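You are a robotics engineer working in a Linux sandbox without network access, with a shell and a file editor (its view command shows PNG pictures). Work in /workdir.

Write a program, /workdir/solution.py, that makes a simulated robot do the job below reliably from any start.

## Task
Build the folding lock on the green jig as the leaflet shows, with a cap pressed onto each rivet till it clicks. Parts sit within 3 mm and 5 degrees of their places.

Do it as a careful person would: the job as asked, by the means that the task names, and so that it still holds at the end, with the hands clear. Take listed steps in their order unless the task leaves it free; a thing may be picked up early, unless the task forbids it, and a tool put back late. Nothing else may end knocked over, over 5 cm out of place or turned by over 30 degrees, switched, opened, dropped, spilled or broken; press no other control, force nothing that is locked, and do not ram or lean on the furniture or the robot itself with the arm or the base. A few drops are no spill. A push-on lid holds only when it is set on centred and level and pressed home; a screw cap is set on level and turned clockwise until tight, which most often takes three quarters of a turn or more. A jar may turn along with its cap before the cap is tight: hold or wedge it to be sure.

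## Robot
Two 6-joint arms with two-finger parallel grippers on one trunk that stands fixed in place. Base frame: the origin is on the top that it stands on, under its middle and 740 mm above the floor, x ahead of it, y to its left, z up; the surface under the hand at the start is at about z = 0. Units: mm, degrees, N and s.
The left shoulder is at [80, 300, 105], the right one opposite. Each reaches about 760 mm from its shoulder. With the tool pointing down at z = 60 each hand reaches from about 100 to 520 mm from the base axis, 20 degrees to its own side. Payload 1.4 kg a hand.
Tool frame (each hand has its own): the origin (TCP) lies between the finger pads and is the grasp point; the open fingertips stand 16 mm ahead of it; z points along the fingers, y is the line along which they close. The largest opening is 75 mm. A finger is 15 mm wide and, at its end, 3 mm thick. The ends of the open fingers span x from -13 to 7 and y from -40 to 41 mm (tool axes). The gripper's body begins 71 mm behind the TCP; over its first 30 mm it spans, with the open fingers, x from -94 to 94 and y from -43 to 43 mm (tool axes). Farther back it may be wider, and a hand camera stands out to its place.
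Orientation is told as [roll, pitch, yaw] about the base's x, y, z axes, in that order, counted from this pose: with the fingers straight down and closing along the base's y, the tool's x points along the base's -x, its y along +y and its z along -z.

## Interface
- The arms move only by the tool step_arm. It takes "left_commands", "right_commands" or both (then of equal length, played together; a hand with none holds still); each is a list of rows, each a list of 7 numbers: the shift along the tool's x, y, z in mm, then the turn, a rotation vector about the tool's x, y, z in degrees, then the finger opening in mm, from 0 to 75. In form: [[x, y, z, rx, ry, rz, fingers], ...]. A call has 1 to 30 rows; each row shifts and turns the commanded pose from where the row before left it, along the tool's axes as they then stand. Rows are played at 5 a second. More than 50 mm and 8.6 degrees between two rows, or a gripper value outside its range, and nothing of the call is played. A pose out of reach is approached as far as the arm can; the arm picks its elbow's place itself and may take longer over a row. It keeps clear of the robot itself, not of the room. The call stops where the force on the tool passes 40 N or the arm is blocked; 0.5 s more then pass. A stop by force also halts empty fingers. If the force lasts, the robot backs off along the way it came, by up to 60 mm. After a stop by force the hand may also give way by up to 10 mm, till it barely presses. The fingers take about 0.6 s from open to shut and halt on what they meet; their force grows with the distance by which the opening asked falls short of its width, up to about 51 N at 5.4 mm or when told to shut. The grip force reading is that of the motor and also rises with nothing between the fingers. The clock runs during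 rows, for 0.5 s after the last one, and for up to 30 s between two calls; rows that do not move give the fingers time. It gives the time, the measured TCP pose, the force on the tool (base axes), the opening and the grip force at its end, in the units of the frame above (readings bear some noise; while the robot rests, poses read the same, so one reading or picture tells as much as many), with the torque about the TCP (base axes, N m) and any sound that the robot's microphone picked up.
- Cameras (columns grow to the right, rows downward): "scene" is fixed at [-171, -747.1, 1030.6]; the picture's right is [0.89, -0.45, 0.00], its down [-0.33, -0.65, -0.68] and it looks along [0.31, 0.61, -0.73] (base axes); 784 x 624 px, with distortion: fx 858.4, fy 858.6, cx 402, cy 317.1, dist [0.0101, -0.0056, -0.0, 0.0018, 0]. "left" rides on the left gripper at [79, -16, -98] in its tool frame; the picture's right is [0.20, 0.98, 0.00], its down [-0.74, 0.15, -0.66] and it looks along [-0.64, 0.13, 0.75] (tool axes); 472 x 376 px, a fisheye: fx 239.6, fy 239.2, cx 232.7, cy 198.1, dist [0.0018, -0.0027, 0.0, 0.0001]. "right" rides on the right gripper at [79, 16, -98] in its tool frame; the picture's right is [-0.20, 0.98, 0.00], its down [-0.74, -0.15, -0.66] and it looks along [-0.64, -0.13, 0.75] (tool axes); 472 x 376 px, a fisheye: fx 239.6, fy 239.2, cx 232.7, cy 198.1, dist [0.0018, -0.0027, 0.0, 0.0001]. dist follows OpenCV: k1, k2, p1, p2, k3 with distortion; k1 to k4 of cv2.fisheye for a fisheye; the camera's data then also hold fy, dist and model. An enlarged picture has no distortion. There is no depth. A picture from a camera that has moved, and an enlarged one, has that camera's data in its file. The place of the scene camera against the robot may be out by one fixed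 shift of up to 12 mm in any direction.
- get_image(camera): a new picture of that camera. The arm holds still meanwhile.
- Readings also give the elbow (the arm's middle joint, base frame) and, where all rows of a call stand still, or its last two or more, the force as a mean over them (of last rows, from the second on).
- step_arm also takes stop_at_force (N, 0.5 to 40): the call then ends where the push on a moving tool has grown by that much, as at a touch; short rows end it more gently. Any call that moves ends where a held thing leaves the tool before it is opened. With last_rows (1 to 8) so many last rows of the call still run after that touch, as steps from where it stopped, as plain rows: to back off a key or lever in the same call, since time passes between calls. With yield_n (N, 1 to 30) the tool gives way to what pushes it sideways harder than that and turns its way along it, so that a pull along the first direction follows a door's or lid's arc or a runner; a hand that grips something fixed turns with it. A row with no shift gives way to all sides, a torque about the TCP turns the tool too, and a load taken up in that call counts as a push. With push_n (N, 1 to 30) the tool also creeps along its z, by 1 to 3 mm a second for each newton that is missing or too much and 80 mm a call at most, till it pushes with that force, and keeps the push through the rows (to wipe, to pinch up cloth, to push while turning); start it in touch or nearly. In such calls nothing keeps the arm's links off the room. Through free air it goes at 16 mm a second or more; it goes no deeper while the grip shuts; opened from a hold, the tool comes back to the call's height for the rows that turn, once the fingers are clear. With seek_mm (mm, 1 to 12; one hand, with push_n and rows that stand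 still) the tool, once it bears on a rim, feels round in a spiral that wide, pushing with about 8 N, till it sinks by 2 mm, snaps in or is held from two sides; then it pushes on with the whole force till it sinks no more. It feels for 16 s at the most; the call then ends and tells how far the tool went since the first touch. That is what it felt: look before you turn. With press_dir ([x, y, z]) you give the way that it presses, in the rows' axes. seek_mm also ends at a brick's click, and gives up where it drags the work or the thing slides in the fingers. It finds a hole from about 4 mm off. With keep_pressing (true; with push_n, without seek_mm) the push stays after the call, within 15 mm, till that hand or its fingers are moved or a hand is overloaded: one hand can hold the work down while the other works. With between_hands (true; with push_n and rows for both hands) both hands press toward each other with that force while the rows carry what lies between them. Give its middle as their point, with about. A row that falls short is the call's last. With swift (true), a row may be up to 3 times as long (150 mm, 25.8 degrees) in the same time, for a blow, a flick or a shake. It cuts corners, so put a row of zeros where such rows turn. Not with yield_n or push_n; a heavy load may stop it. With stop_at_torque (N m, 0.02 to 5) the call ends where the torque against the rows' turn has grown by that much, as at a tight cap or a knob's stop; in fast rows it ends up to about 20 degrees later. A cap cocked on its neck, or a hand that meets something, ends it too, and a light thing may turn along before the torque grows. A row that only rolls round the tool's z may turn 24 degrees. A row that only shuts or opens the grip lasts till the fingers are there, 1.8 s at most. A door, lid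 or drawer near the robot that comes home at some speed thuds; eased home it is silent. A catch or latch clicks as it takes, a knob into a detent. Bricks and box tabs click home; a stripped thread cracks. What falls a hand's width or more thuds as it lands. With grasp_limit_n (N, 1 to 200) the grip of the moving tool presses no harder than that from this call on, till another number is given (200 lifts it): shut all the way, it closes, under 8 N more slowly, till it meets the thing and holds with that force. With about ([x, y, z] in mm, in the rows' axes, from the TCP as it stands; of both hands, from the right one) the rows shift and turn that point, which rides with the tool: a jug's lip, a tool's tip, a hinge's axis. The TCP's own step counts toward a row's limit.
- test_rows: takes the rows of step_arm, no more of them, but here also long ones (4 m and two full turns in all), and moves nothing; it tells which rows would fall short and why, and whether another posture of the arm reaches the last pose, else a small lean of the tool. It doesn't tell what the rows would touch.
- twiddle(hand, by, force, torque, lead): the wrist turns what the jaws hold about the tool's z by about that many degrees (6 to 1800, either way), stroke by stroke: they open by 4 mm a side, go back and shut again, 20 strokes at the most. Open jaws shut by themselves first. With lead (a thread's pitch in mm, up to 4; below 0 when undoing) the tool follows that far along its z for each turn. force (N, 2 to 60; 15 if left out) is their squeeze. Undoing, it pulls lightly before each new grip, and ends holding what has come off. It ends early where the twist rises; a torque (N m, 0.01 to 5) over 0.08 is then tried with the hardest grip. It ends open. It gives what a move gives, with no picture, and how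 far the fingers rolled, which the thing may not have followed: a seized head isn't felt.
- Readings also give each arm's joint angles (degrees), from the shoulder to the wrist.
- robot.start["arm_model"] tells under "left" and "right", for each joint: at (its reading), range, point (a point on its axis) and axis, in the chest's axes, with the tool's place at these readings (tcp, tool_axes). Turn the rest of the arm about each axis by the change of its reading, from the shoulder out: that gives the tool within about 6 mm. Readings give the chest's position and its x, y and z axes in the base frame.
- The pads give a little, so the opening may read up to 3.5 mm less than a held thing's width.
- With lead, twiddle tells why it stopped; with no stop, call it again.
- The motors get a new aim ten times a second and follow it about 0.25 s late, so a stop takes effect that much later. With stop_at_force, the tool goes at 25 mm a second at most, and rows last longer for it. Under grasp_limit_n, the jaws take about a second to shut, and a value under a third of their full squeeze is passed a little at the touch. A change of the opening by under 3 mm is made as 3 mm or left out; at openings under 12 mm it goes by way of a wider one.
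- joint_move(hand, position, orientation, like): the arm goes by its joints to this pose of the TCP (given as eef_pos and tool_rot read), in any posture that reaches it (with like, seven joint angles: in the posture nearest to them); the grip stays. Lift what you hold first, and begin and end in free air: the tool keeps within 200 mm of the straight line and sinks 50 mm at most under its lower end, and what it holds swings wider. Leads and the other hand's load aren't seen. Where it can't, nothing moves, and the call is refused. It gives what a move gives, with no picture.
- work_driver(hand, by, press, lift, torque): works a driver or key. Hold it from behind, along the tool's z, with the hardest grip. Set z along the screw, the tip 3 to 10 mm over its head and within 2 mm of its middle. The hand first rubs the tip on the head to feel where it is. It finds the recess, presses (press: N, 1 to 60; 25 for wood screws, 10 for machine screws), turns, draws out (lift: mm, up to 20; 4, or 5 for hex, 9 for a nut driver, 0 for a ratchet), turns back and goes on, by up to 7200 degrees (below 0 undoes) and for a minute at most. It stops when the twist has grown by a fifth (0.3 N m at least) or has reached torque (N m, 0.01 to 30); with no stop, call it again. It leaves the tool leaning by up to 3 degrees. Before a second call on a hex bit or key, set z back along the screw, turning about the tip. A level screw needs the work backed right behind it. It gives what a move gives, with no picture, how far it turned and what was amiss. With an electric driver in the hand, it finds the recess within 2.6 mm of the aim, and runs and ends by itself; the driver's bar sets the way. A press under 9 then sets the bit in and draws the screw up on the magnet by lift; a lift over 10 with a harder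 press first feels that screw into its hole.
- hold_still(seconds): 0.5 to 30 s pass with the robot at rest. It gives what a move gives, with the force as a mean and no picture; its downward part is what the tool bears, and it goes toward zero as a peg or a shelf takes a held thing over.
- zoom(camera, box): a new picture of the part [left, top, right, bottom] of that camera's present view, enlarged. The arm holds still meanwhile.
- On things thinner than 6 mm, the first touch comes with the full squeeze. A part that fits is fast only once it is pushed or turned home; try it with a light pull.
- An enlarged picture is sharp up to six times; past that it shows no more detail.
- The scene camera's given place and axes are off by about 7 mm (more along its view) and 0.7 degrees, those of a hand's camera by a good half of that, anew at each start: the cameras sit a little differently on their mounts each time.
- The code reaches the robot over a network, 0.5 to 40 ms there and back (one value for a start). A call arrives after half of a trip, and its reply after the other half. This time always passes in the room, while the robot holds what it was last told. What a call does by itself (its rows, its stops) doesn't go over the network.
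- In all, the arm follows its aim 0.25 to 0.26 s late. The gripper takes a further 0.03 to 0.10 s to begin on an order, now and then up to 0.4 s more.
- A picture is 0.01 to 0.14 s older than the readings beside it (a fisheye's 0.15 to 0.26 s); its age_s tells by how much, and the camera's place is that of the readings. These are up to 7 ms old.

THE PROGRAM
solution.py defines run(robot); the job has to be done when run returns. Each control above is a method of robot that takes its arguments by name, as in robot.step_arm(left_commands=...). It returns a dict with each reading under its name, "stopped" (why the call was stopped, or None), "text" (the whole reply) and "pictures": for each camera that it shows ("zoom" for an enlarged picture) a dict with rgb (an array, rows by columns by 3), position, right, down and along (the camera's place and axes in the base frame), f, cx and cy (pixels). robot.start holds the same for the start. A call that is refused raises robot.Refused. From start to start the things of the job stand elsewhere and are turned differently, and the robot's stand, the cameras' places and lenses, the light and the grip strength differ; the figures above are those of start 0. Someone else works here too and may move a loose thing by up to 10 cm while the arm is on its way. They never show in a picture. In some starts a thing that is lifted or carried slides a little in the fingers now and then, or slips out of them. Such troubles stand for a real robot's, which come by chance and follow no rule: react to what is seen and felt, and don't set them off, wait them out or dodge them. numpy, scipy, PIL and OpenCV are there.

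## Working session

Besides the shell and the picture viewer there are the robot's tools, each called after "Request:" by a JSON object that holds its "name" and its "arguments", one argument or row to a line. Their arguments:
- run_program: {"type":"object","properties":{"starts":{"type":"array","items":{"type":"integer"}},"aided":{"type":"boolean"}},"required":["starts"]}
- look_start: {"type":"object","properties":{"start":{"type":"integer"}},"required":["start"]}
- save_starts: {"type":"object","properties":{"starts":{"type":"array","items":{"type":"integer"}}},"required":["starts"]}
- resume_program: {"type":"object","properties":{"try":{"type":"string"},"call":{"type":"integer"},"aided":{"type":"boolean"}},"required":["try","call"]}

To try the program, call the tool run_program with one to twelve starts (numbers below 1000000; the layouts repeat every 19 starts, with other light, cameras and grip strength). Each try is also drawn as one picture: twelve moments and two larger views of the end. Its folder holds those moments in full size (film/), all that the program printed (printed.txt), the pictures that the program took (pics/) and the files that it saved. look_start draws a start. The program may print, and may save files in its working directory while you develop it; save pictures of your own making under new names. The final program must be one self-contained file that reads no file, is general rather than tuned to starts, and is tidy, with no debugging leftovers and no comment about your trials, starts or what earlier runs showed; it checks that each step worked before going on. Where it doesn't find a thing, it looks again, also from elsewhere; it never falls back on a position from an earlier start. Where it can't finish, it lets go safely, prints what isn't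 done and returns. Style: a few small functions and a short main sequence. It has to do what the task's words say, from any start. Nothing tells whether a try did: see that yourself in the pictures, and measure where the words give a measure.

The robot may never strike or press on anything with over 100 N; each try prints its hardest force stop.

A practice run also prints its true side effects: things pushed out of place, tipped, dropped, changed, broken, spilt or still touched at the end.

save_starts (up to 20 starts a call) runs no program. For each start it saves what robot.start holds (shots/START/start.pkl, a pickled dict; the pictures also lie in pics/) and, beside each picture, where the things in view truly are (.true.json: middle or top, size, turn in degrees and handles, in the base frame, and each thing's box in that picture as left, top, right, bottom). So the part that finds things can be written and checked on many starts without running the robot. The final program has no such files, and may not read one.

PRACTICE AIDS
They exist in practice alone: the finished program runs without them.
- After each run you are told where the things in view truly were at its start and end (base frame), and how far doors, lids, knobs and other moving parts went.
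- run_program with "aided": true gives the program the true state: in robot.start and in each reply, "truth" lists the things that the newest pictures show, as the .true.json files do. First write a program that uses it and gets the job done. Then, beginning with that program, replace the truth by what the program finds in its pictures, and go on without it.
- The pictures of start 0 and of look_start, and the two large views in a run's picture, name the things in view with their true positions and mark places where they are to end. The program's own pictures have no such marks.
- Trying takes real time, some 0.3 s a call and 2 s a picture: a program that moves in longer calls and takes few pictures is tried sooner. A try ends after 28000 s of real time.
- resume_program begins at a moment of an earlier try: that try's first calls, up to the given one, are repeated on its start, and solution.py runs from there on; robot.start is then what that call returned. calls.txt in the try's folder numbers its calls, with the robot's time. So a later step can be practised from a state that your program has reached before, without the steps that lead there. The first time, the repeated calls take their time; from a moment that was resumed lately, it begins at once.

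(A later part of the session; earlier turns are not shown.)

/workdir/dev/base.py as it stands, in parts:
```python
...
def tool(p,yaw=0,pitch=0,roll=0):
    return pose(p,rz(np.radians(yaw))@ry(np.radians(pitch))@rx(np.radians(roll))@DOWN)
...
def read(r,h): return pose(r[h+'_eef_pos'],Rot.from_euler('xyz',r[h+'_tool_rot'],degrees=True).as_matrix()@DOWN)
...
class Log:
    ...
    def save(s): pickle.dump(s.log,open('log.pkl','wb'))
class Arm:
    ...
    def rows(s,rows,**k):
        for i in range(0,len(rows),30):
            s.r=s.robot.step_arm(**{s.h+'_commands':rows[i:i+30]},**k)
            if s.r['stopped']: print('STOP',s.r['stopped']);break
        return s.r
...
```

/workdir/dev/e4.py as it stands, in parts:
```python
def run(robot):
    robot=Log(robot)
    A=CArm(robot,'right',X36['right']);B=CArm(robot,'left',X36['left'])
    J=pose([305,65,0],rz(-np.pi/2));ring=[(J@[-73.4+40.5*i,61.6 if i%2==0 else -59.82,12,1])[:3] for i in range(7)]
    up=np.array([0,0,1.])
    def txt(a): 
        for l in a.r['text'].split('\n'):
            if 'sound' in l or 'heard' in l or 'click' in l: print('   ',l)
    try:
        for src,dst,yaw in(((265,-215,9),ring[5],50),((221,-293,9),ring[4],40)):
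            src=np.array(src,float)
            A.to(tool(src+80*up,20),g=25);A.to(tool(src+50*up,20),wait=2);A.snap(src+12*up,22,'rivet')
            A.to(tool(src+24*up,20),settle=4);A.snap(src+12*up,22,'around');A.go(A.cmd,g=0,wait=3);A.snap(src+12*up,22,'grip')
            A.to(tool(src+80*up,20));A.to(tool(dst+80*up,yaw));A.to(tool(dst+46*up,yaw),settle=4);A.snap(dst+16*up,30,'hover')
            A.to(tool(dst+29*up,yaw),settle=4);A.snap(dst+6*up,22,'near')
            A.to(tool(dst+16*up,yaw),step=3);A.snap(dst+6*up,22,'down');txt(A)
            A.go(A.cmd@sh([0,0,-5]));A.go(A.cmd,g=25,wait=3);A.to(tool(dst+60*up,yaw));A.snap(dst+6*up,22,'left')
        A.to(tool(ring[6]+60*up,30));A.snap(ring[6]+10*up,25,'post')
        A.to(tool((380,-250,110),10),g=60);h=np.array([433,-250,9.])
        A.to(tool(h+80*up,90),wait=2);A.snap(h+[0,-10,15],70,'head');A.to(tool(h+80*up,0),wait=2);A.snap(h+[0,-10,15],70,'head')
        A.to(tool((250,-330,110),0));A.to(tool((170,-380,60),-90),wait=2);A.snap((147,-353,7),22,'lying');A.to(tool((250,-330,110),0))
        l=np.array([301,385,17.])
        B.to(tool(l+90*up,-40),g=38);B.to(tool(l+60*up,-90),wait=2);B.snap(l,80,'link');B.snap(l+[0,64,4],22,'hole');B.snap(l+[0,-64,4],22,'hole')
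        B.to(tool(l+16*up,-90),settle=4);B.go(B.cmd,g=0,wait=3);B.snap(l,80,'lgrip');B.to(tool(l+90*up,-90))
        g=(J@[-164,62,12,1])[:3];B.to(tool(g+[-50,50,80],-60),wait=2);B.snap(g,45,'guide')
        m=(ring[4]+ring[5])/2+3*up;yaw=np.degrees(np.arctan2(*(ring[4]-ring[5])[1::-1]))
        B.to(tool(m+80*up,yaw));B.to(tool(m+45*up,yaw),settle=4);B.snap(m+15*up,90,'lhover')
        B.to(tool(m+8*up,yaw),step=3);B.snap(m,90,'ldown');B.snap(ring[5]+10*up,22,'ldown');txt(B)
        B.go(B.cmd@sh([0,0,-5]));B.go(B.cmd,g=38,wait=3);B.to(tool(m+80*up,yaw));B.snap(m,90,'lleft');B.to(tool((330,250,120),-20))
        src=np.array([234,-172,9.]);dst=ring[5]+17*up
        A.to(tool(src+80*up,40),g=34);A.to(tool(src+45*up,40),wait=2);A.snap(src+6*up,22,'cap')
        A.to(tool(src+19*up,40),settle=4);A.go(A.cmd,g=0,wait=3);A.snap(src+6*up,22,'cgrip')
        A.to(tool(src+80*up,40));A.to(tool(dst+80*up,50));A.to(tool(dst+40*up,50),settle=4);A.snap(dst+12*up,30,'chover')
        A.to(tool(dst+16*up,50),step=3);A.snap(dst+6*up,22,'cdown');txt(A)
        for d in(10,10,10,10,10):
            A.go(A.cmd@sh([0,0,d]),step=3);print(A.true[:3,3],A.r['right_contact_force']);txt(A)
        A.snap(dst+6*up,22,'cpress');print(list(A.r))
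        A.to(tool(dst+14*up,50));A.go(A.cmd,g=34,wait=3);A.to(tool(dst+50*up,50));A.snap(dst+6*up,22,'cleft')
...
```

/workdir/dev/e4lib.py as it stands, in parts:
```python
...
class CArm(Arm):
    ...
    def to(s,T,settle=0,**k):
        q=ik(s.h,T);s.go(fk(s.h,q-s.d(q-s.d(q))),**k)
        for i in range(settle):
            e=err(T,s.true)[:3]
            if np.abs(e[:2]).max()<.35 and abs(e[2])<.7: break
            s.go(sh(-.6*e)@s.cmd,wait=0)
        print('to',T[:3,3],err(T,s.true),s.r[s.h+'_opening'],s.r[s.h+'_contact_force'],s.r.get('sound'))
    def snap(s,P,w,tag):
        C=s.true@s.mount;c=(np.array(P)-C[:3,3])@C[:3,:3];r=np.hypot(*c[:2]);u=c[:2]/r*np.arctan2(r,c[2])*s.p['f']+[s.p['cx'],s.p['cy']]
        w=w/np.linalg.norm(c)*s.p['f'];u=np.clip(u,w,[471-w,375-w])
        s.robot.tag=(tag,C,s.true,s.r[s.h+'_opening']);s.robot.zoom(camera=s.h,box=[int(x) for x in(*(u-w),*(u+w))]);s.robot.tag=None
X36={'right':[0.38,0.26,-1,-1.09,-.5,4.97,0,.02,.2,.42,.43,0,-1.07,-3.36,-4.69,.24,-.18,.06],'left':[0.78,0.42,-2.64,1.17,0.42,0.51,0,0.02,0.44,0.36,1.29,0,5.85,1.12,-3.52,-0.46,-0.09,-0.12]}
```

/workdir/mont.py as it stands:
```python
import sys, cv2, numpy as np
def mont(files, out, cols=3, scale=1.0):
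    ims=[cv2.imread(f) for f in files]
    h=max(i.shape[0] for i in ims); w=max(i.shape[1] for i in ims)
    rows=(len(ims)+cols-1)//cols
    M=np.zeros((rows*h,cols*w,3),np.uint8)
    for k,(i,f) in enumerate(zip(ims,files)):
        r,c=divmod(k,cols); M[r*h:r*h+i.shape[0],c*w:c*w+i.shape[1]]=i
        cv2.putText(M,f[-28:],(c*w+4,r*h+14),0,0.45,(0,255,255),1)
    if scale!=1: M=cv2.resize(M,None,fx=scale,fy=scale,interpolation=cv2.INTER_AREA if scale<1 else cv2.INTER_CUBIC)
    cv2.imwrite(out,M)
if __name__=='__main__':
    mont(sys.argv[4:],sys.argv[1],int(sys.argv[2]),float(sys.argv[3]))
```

View /workdir/tmp/m1.png

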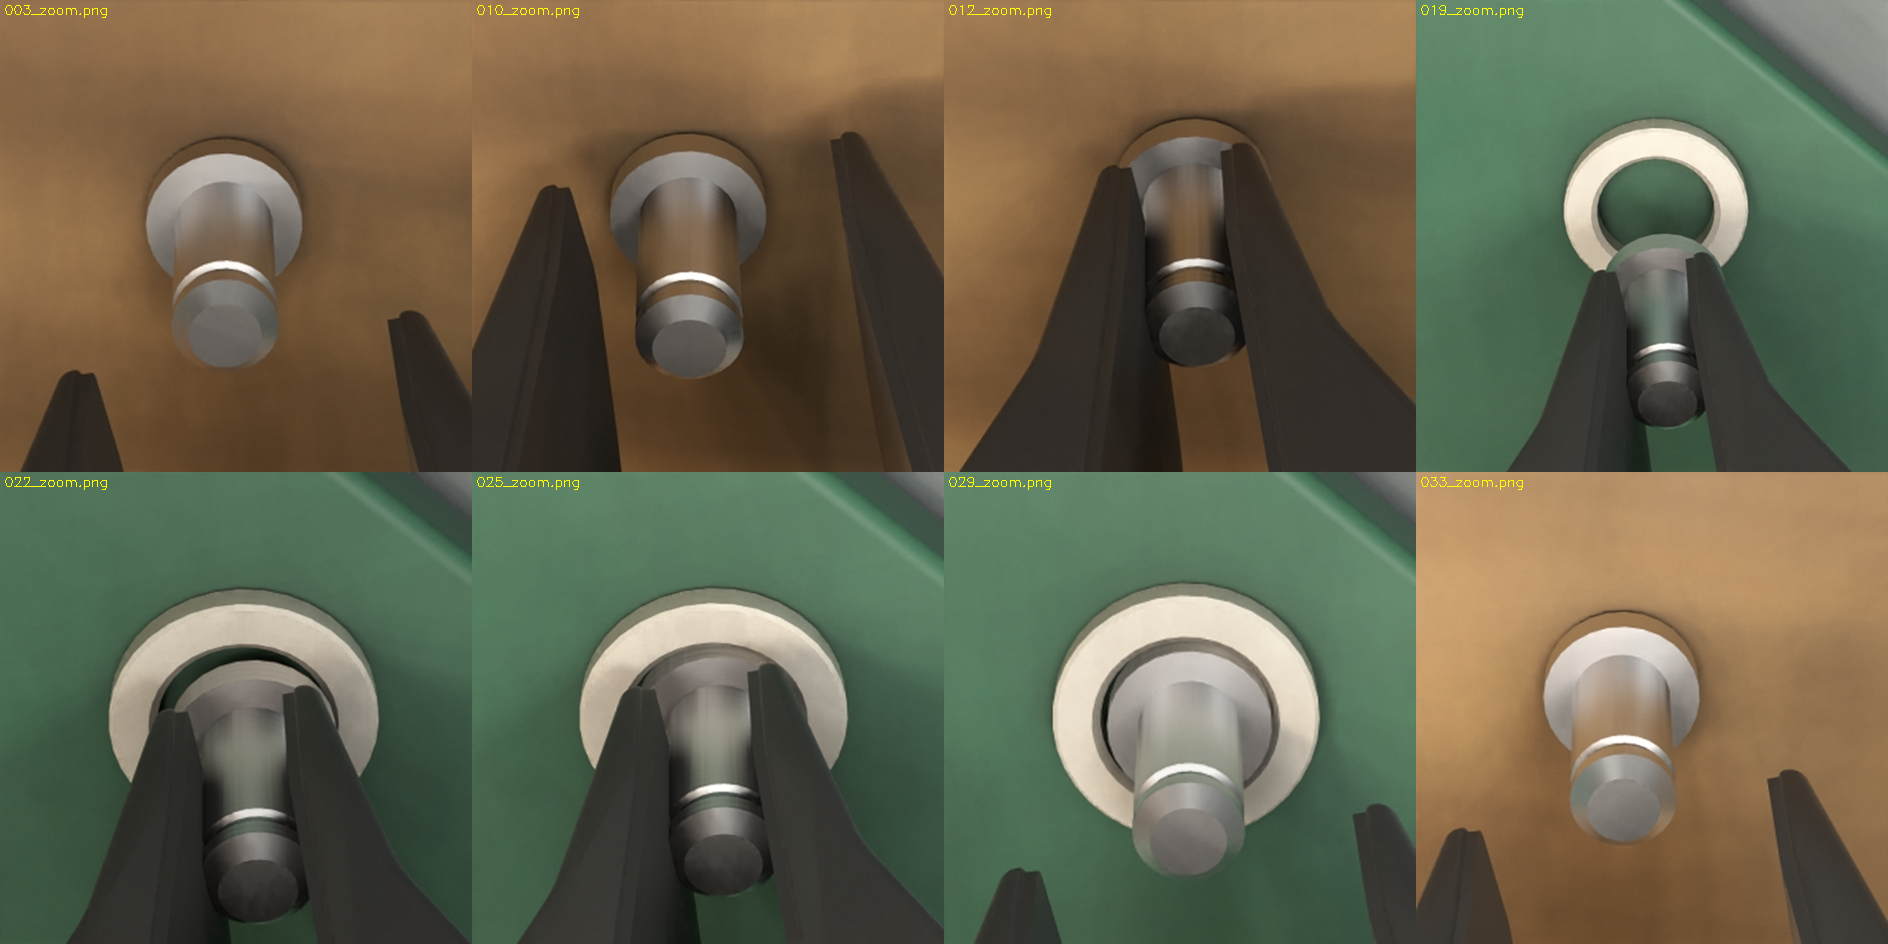

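```bash
cd /workdir; python3 - <<'E'
s=open('dev/e4.py').read()
s=s.replace("(265,-215,9)","(265,-215,7)").replace("(221,-293,9)","(271,-300,7)").replace("301,385,17.","301,385,15.").replace("234,-172,9.","234,-172,7.")
s=s.replace("A.to(tool((250,-330,110),0));A.to(tool((170,-380,60),-90),wait=2);A.snap((147,-353,7),22,'lying');A.to(tool((250,-330,110),0))","A.to(tool((270,-330,110),0));A.to(tool((190,-350,100),-100,10));A.to(tool((160,-375,60),-110,10),wait=2);A.snap((147,-353,5),22,'lying');A.to(tool((190,-350,100),-100,10));A.to(tool((270,-330,110),0))")
open('dev/e4.py','w').write(s)
s=open('dev/base.py').read()
s=s.replace("            if s.r['stopped']:","            if 'out of reach' in s.r['text']: print(s.r['text'].split('\\n')[-1]);s.cmd=s.T;break\n            if s.r['stopped']:")
open('dev/base.py','w').write(s)
E
cat dev/base.py dev/e4lib.py dev/e4.py > solution.py
```

```text
(no output)
```

Request:
{"name": "run_program", "arguments": {
  "starts": [36],
  "aided": true
}}

```text
start 36: the program ran to its end; ended at 128 s after 123 calls; force stops 0; side effects: none; picture: runs/009_start36/film.png
truly, at the start (base frame, mm): green link jig middle [305.0, 65.0, 19.0], turned -90.0 degrees; steel rivet middle [265.0, -215.0, 22.0], turned -136.0 degrees; steel rivet middle [221.0, -293.0, 22.0], turned 44.0 degrees; steel rivet middle [147.0, -353.0, 7.0], turned 97.0 degrees; steel rivet middle [424.0, -173.0, 22.0], turned -116.0 degrees; steel rivet middle [219.0, -218.0, 22.0], turned -4.0 degrees; steel rivet middle [271.0, -300.0, 22.0], turned 93.0 degrees; black link middle [205.0, 385.0, 21.0], turned -90.0 degrees; black link middle [253.0, 385.0, 21.0], turned -90.0 degrees; black link middle [301.0, 385.0, 21.0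], turned -90.0 degrees; black link middle [349.0, 385.0, 21.0], turned -90.0 degrees; black link middle [397.0, 385.0, 21.0], turned -90.0 degrees; black link middle [445.0, 385.0, 21.0], turned -90.0 degrees; orange lock head middle [433.0, -261.0, 24.0], turned -89.0 degrees; orange rivet cap middle [330.0, -151.0, 6.0], turned 172.0 degrees; orange rivet cap middle [234.0, -172.0, 15.0], turned 160.0 degrees
truly, at the end (base frame, mm): green link jig middle [305.0, 65.0, 19.0], turned -90.0 degrees; steel rivet middle [245.0, -63.0, 27.0], turned -107.0 degrees; steel rivet middle [221.0, -293.0, 22.0], turned 44.0 degrees; steel rivet middle [147.0, -353.0, 7.0], turned 97.0 degrees; steel rivet middle [424.0, -173.0, 22.0], turned -116.0 degrees; steel rivet middle [219.0, -218.0, 22.0], turned -4.0 degrees; steel rivet middle [354.0, -36.0, 21.0], turned 153.0 degrees; black link middle [205.0, 385.0, 21.0], turned -90.0 degrees; black link middle [253.0, 385.0, 21.0], turned -90.0 degrees; black link middle [316.0, -75.0, 18.0], turned 11.0 degrees; black link middle [349.0, 385.0, 21.0], turned -90.0 degrees; black link middle [397.0, 385.0, 21.0], turned -90.0 degrees; black link middle [445.0, 385.0, 21.0], turned -90.0 degrees; orange lock head middle [433.0, -261.0, 24.0], turned -89.0 degrees; orange rivet cap middle [330.0, -151.0, 6.0], turned 172.0 degrees; orange rivet cap middle [228.0, -16.0, 23.0], turned 15.0 degrees
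] None
to [ 190. -350.  100.] [-0.91 -1.99 -1.56  0.23 -0.02  0.28] 60.0 [-1.4, -0.1, -0.6] None
to [ 270. -330.  110.] [-1.67  0.76 -1.91  0.19  0.16 -0.25] 60.0 [-4.1, 0.1, -2.4] None
to [301. 385. 105.] [ 1.34 -1.16  0.29  0.04  0.03 -0.3 ] 38.0 [-3.7, -0.8, -1.3] None
to [301. 385.  75.] [-0.01 -0.35 -0.93  0.    0.21  0.1 ] 38.0 [0.9, 0.5, -0.1] None
to [301. 385.  31.] [-0.08  0.14 -0.05  0.11 -0.2  -0.  ] 38.0 [-0.2, -0.2, 0.1] None
to [301. 385. 105.] [-0.64  0.71 -3.73 -0.01  0.64 -0.01] 23.5 [1.0, -1.0, -2.2] None
to [317. 279.  92.] [-0.27  0.51 -2.07 -0.29  0.08 -0.2 ] 23.5 [-1.1, 0.6, -1.9] None
to [305.89 -43.85  95.  ] [-0.36 -0.36  0.26  0.14 -0.19 -0.36] 23.5 [-1.3, 1.5, -2.5] None
to [305.89 -43.85  60.  ] [-0.19  0.57  0.06  0.5   0.03 -0.26] 23.5 [-1.2, 0.5, -1.6] None
to [305.89 -43.85  23.  ] [-1.79 -4.22 24.32 -2.41  0.02  0.2 ] 23.5 [1.3, 0.0, 9.2] None
to [305.89 -43.85  95.  ] [ 1.54 -1.23  0.71 -0.23  0.    0.05] 38.5 [2.3, -1.3, 1.9] None
to [330. 250. 120.] [ 1.2  -0.77 -1.42  0.05  0.1  -0.11] 38.5 [3.5, -0.7, 0.7] None
to [ 234. -172.   87.] [ 0.12 -1.83  0.11  0.29 -0.21  0.15] 34.0 [-0.3, -1.7, -1.6] None
to [ 234. -172.   52.] [-0.21 -2.37  1.02  0.25 -0.16  0.05] 34.0 [-0.3, -0.7, 0.3] None
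to [ 234. -172.   26.] [ 0.34 -0.29  0.12  0.42 -0.21  0.15] 34.0 [0.4, -0.8, 0.8] None
to [ 234. -172.   87.] [-0.44 -3.33 -2.93 -0.16  0.43  0.15] 16.8 [0.3, 0.0, 0.7] None
to [245.18 -64.1  109.  ] [-0.46  0.47 -0.49  0.21  0.18  0.15] 16.8 [-0.6, -1.3, -0.8] None
to [245.18 -64.1   69.  ] [-0.1   0.39 -0.24  0.15  0.24 -0.05] 16.8 [-1.0, -1.0, -0.7] None
to [245.18 -64.1   45.  ] [ 0.35  0.65 10.97  0.65 -0.39  0.05] 16.8 [1.5, 1.7, 8.0] None
[245.52 -63.57  55.49] [2.2, 3.0, 13.8]
[243.45 -60.11  54.11] [-0.2, 1.4, 18.3]
[243.34 -60.13  53.63] [0.4, 1.9, 23.8]
[242.64 -61.45  50.68] [-0.3, 0.2, 28.2]
[242.93 -61.16  47.89] [-1.4, 1.3, 33.8]
['stopped', 'text', 't', 'left_eef_pos', 'left_tool_rot', 'left_contact_force', 'left_moment', 'left_opening', 'left_grip_force', 'left_joint angles', 'left_elbow', 'right_eef_pos', 'right_tool_rot', 'right_contact_force', 'right_moment', 'right_opening', 'right_grip_force', 'right_joint angles', 'right_elbow', "right joints allow a turn about the tool's z of", 'chest position', 'chest axes', 'truth', 'pictures']
to [245.18 -64.1   43.  ] [-0.82  2.67 11.62  2.26 -0.88 -0.03] 16.8 [-2.7, -1.7, 4.8] None
to [245.18 -64.1   79.  ] [-0.97  1.74 -2.82 -0.06  0.73  0.05] 33.8 [-0.5, 0.6, -0.9] None
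```

```bash
cd /workdir; R=$(ls -d runs/* | tail -1); echo $R; cd $R/pics;  python3 ../../../mont.py ../../../tmp/m1.png 4 1 $(ls *zoom*.png | sed -n 15,34p)
```

```text
runs/009_start36
```

View /workdir/tmp/m1.png

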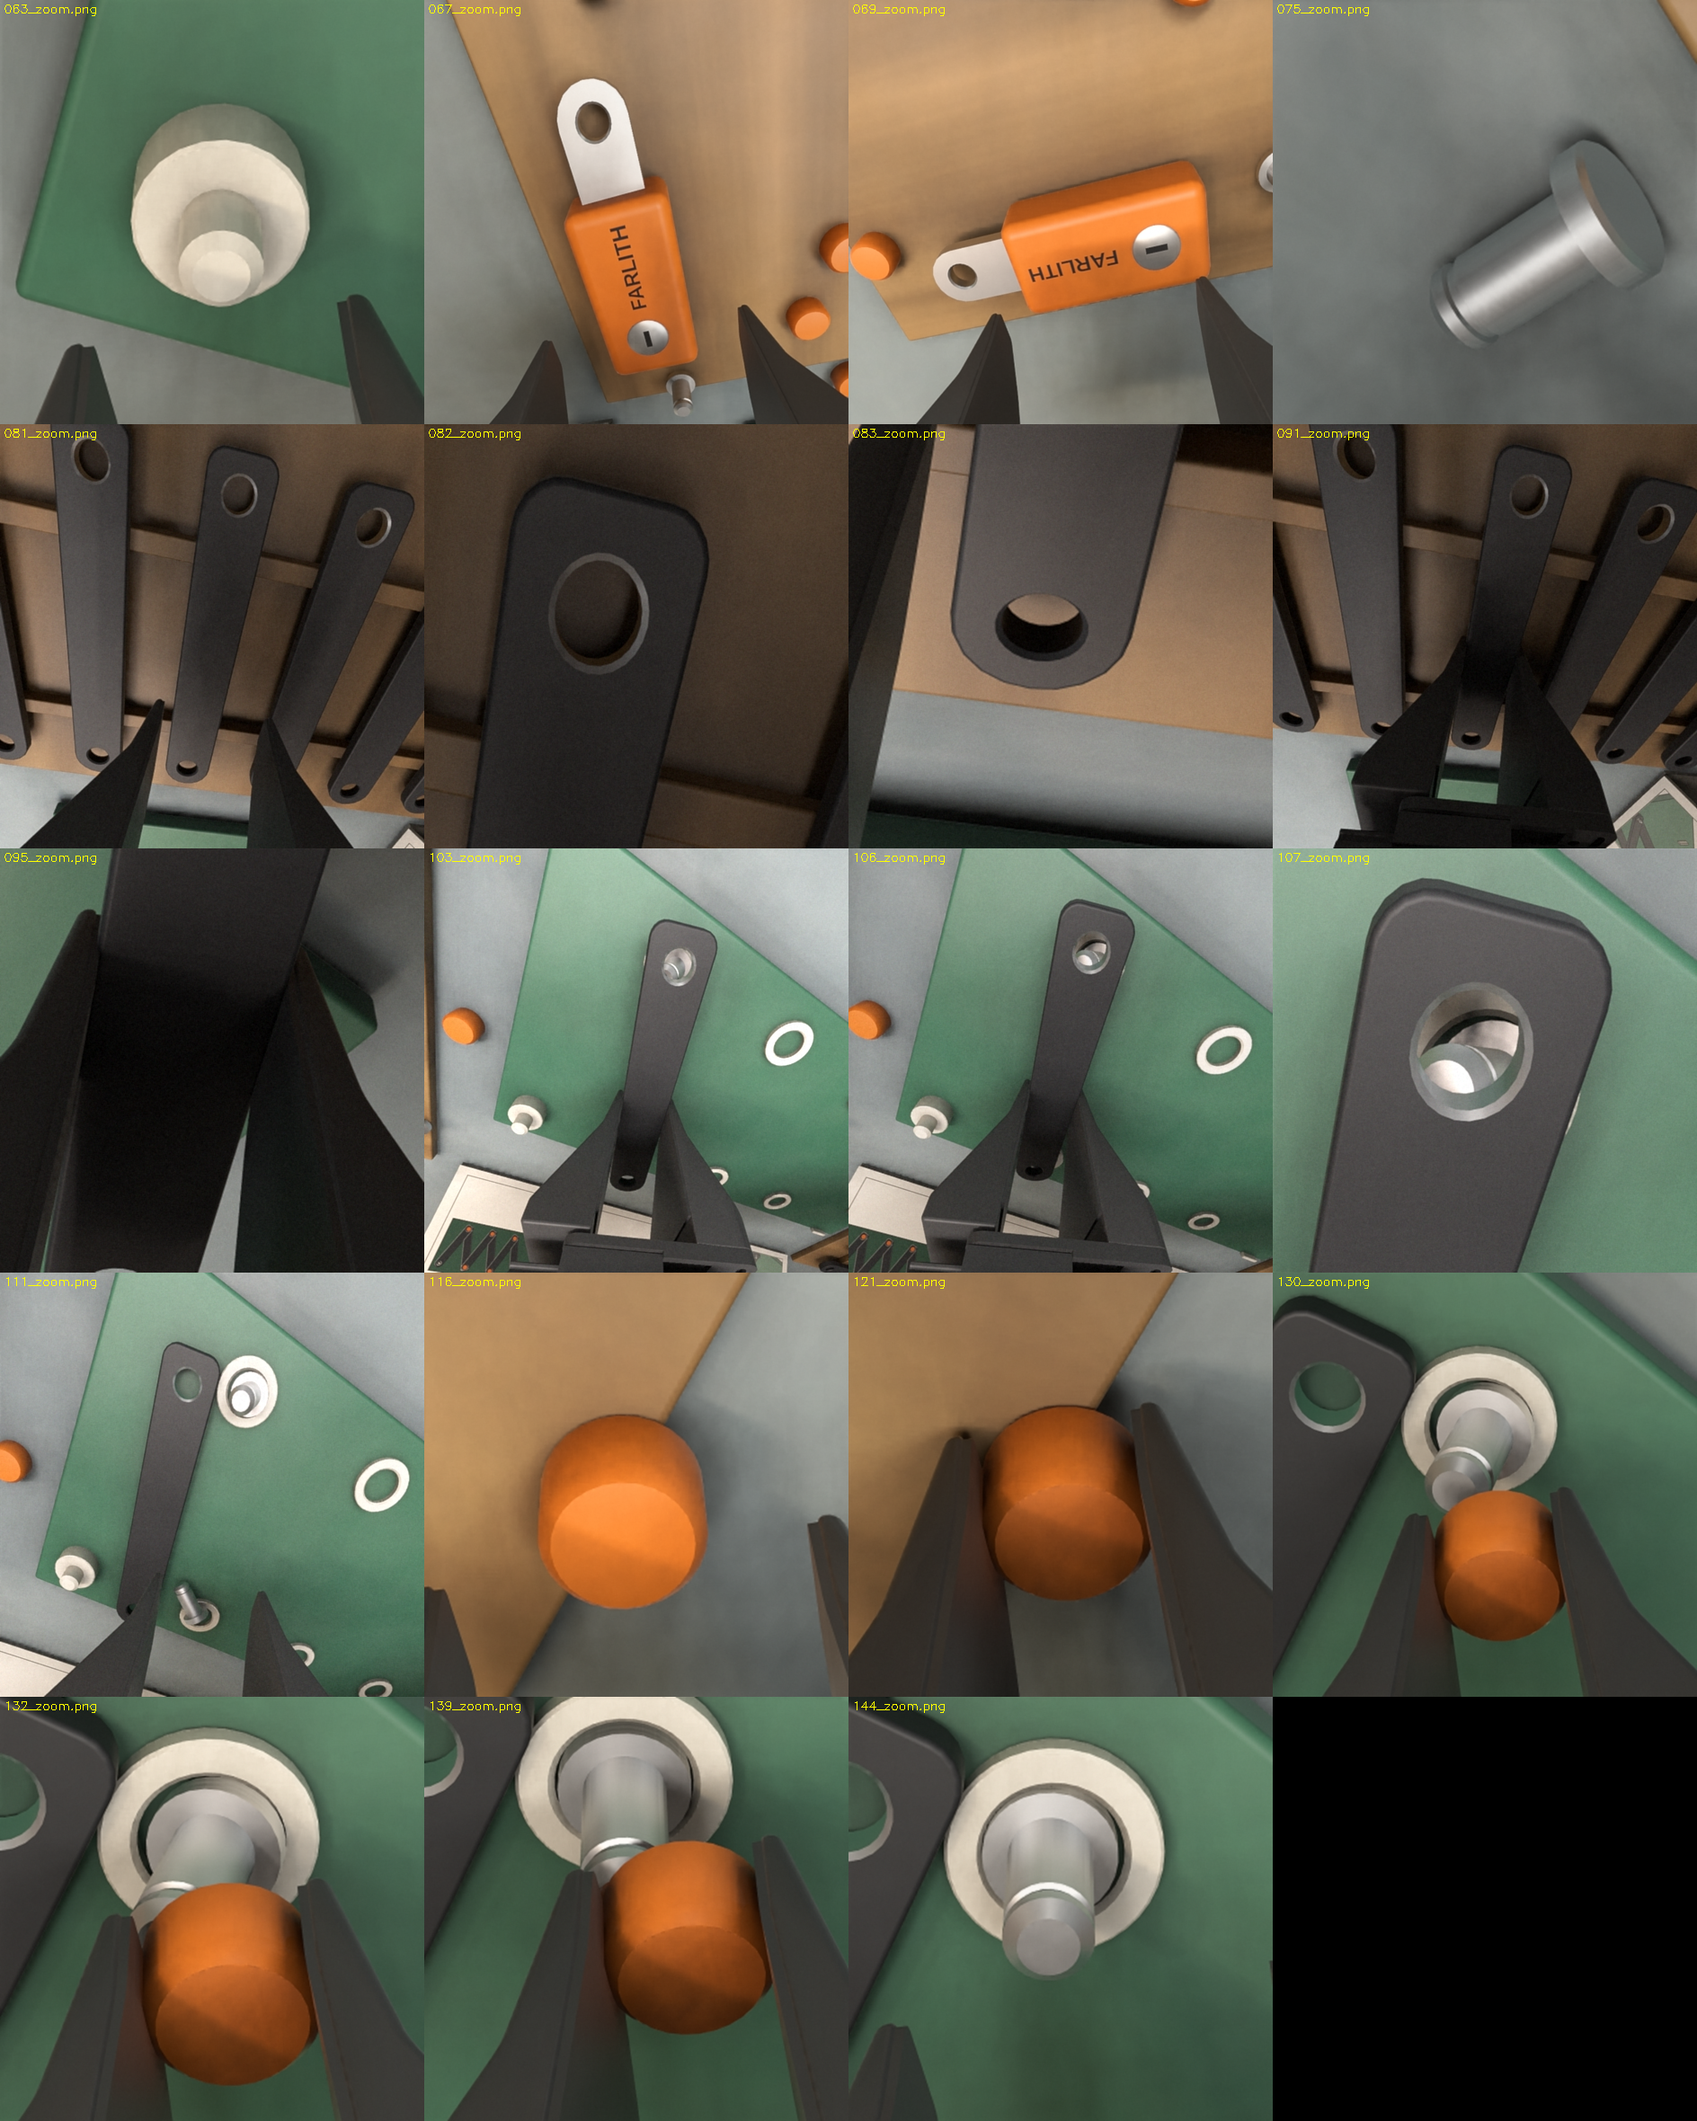

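```bash
cd /workdir; cat > dev/e5.py <<'E'
def run(robot):
    robot=Log(robot)
    A=CArm(robot,'right',X36['right']);B=CArm(robot,'left',X36['left'])
    def lp(y,s): return np.array([440+s*.5,y,s*.87])
    try:
        A.to(tool((400,-150,130),0,-20));A.to(tool((400,-100,130),0,-30),wait=2);robot.get_image(camera='right')
        A.snap(lp(-100,45),60,'above');A.snap(lp(-130,45),30,'above');A.snap(lp(-70,45),30,'above')
        A.to(tool((430,-90,230),0,-55),wait=2);robot.get_image(camera='right');A.snap(lp(-100,200),70,'s4');A.snap(lp(10,200),70,'s3')
        A.to(tool((400,-250,130),0,-20))
        g=np.array([367,229,12.]);B.to(tool(g+[-50,50,90],-60),wait=2);B.snap(g,45,'guide');B.to(tool(g+[0,-10,60],0),wait=2);B.snap(g,45,'guide')
        l=np.array([349,385,19.]);B.to(tool(l+[40,0,90],0),wait=2);B.snap(l,100,'link');B.snap(l+[0,64,0],30,'link');B.snap(l+[0,-64,0],30,'link')
    finally: robot.save()
E
cat dev/base.py dev/e4lib.py dev/e5.py > solution.py
```

```text
(no output)
```

Request:
{"name": "run_program", "arguments": {
  "starts": [36],
  "aided": true
}}

```text
start 36: the program ran to its end; ended at 16 s after 19 calls; force stops 0; side effects: none; picture: runs/010_start36/film.png
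truly, at the start (base frame, mm): green link jig middle [305.0, 65.0, 19.0], turned -90.0 degrees; steel rivet middle [265.0, -215.0, 22.0], turned -136.0 degrees; steel rivet middle [221.0, -293.0, 22.0], turned 44.0 degrees; steel rivet middle [147.0, -353.0, 7.0], turned 97.0 degrees; steel rivet middle [424.0, -173.0, 22.0], turned -116.0 degrees; steel rivet middle [219.0, -218.0, 22.0], turned -4.0 degrees; steel rivet middle [271.0, -300.0, 22.0], turned 93.0 degrees; black link middle [205.0, 385.0, 21.0], turned -90.0 degrees; black link middle [253.0, 385.0, 21.0], turned -90.0 degrees; black link middle [301.0, 385.0, 21.0], turned -90.0 degrees; black link middle [349.0, 385.0, 21.0], turned -90.0 degrees; black link middle [397.0, 385.0, 21.0], turned -90.0 degrees; black link middle [445.0, 385.0, 21.0], turned -90.0 degrees; orange lock head middle [433.0, -261.0, 24.0], turned -89.0 degrees; orange rivet cap middle [330.0, -151.0, 6.0], turned 172.0 degrees; orange rivet cap middle [234.0, -172.0, 15.0], turned 160.0 degrees
truly, at the end (base frame, mm): green link jig middle [305.0, 65.0, 19.0], turned -90.0 degrees; steel rivet middle [265.0, -215.0, 22.0], turned -136.0 degrees; steel rivet middle [221.0, -293.0, 22.0], turned 44.0 degrees; steel rivet middle [147.0, -353.0, 7.0], turned 97.0 degrees; steel rivet middle [424.0, -173.0, 22.0], turned -116.0 degrees; steel rivet middle [219.0, -218.0, 22.0], turned -4.0 degrees; steel rivet middle [271.0, -300.0, 22.0], turned 93.0 degrees; black link middle [205.0, 385.0, 21.0], turned -90.0 degrees; black link middle [253.0, 385.0, 21.0], turned -90.0 degrees; black link middle [301.0, 385.0, 21.0], turned -90.0 degrees; black link middle [349.0, 385.0, 21.0], turned -90.0 degrees; black link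 middle [397.0, 385.0, 21.0], turned -90.0 degrees; black link middle [445.0, 385.0, 21.0], turned -90.0 degrees; orange lock head middle [433.0, -261.0, 24.0], turned -89.0 degrees; orange rivet cap middle [330.0, -151.0, 6.0], turned 172.0 degrees; orange rivet cap middle [234.0, -172.0, 15.0], turned 160.0 degrees
to [ 400. -150.  130.] [ 2.98 -0.75 -1.76  0.11  0.35  0.12] 75.0 [4.6, 2.4, 2.4] None
to [ 400. -100.  130.] [ 2.09  0.69 -1.    0.09  0.18  0.04] 75.0 [0.6, -0.4, 0.2] None
to [430. -90. 230.] [ 0.47 -0.26 -1.36 -0.01  0.33  0.1 ] 75.0 [0.5, -0.3, -0.7] None
to [ 400. -250.  130.] [-1.72 -0.38 -1.52 -0.01 -0.26 -0.07] 75.0 [-0.6, 0.0, -0.1] None
to [317. 279. 102.] [ 0.91  0.71 -1.   -0.02  0.23  0.2 ] 75.0 [1.7, -0.2, 1.1] None
to [367. 219.  72.] [ 0.07  1.16  0.1  -0.1   0.24 -0.11] 75.0 [-2.0, 0.3, 0.1] None
to [389. 385. 109.] [ 0.88  0.2   0.13  0.09 -0.04 -0.11] 75.0 [-2.3, -0.8, -1.0] None
```

```bash
cd /workdir; R=$(ls -d runs/* | tail -1); echo $R; cd $R/pics;  python3 ../../../mont.py ../../../tmp/m1.png 4 1 $(ls *.png | grep -v ^000)
```

```text
runs/010_start36
```

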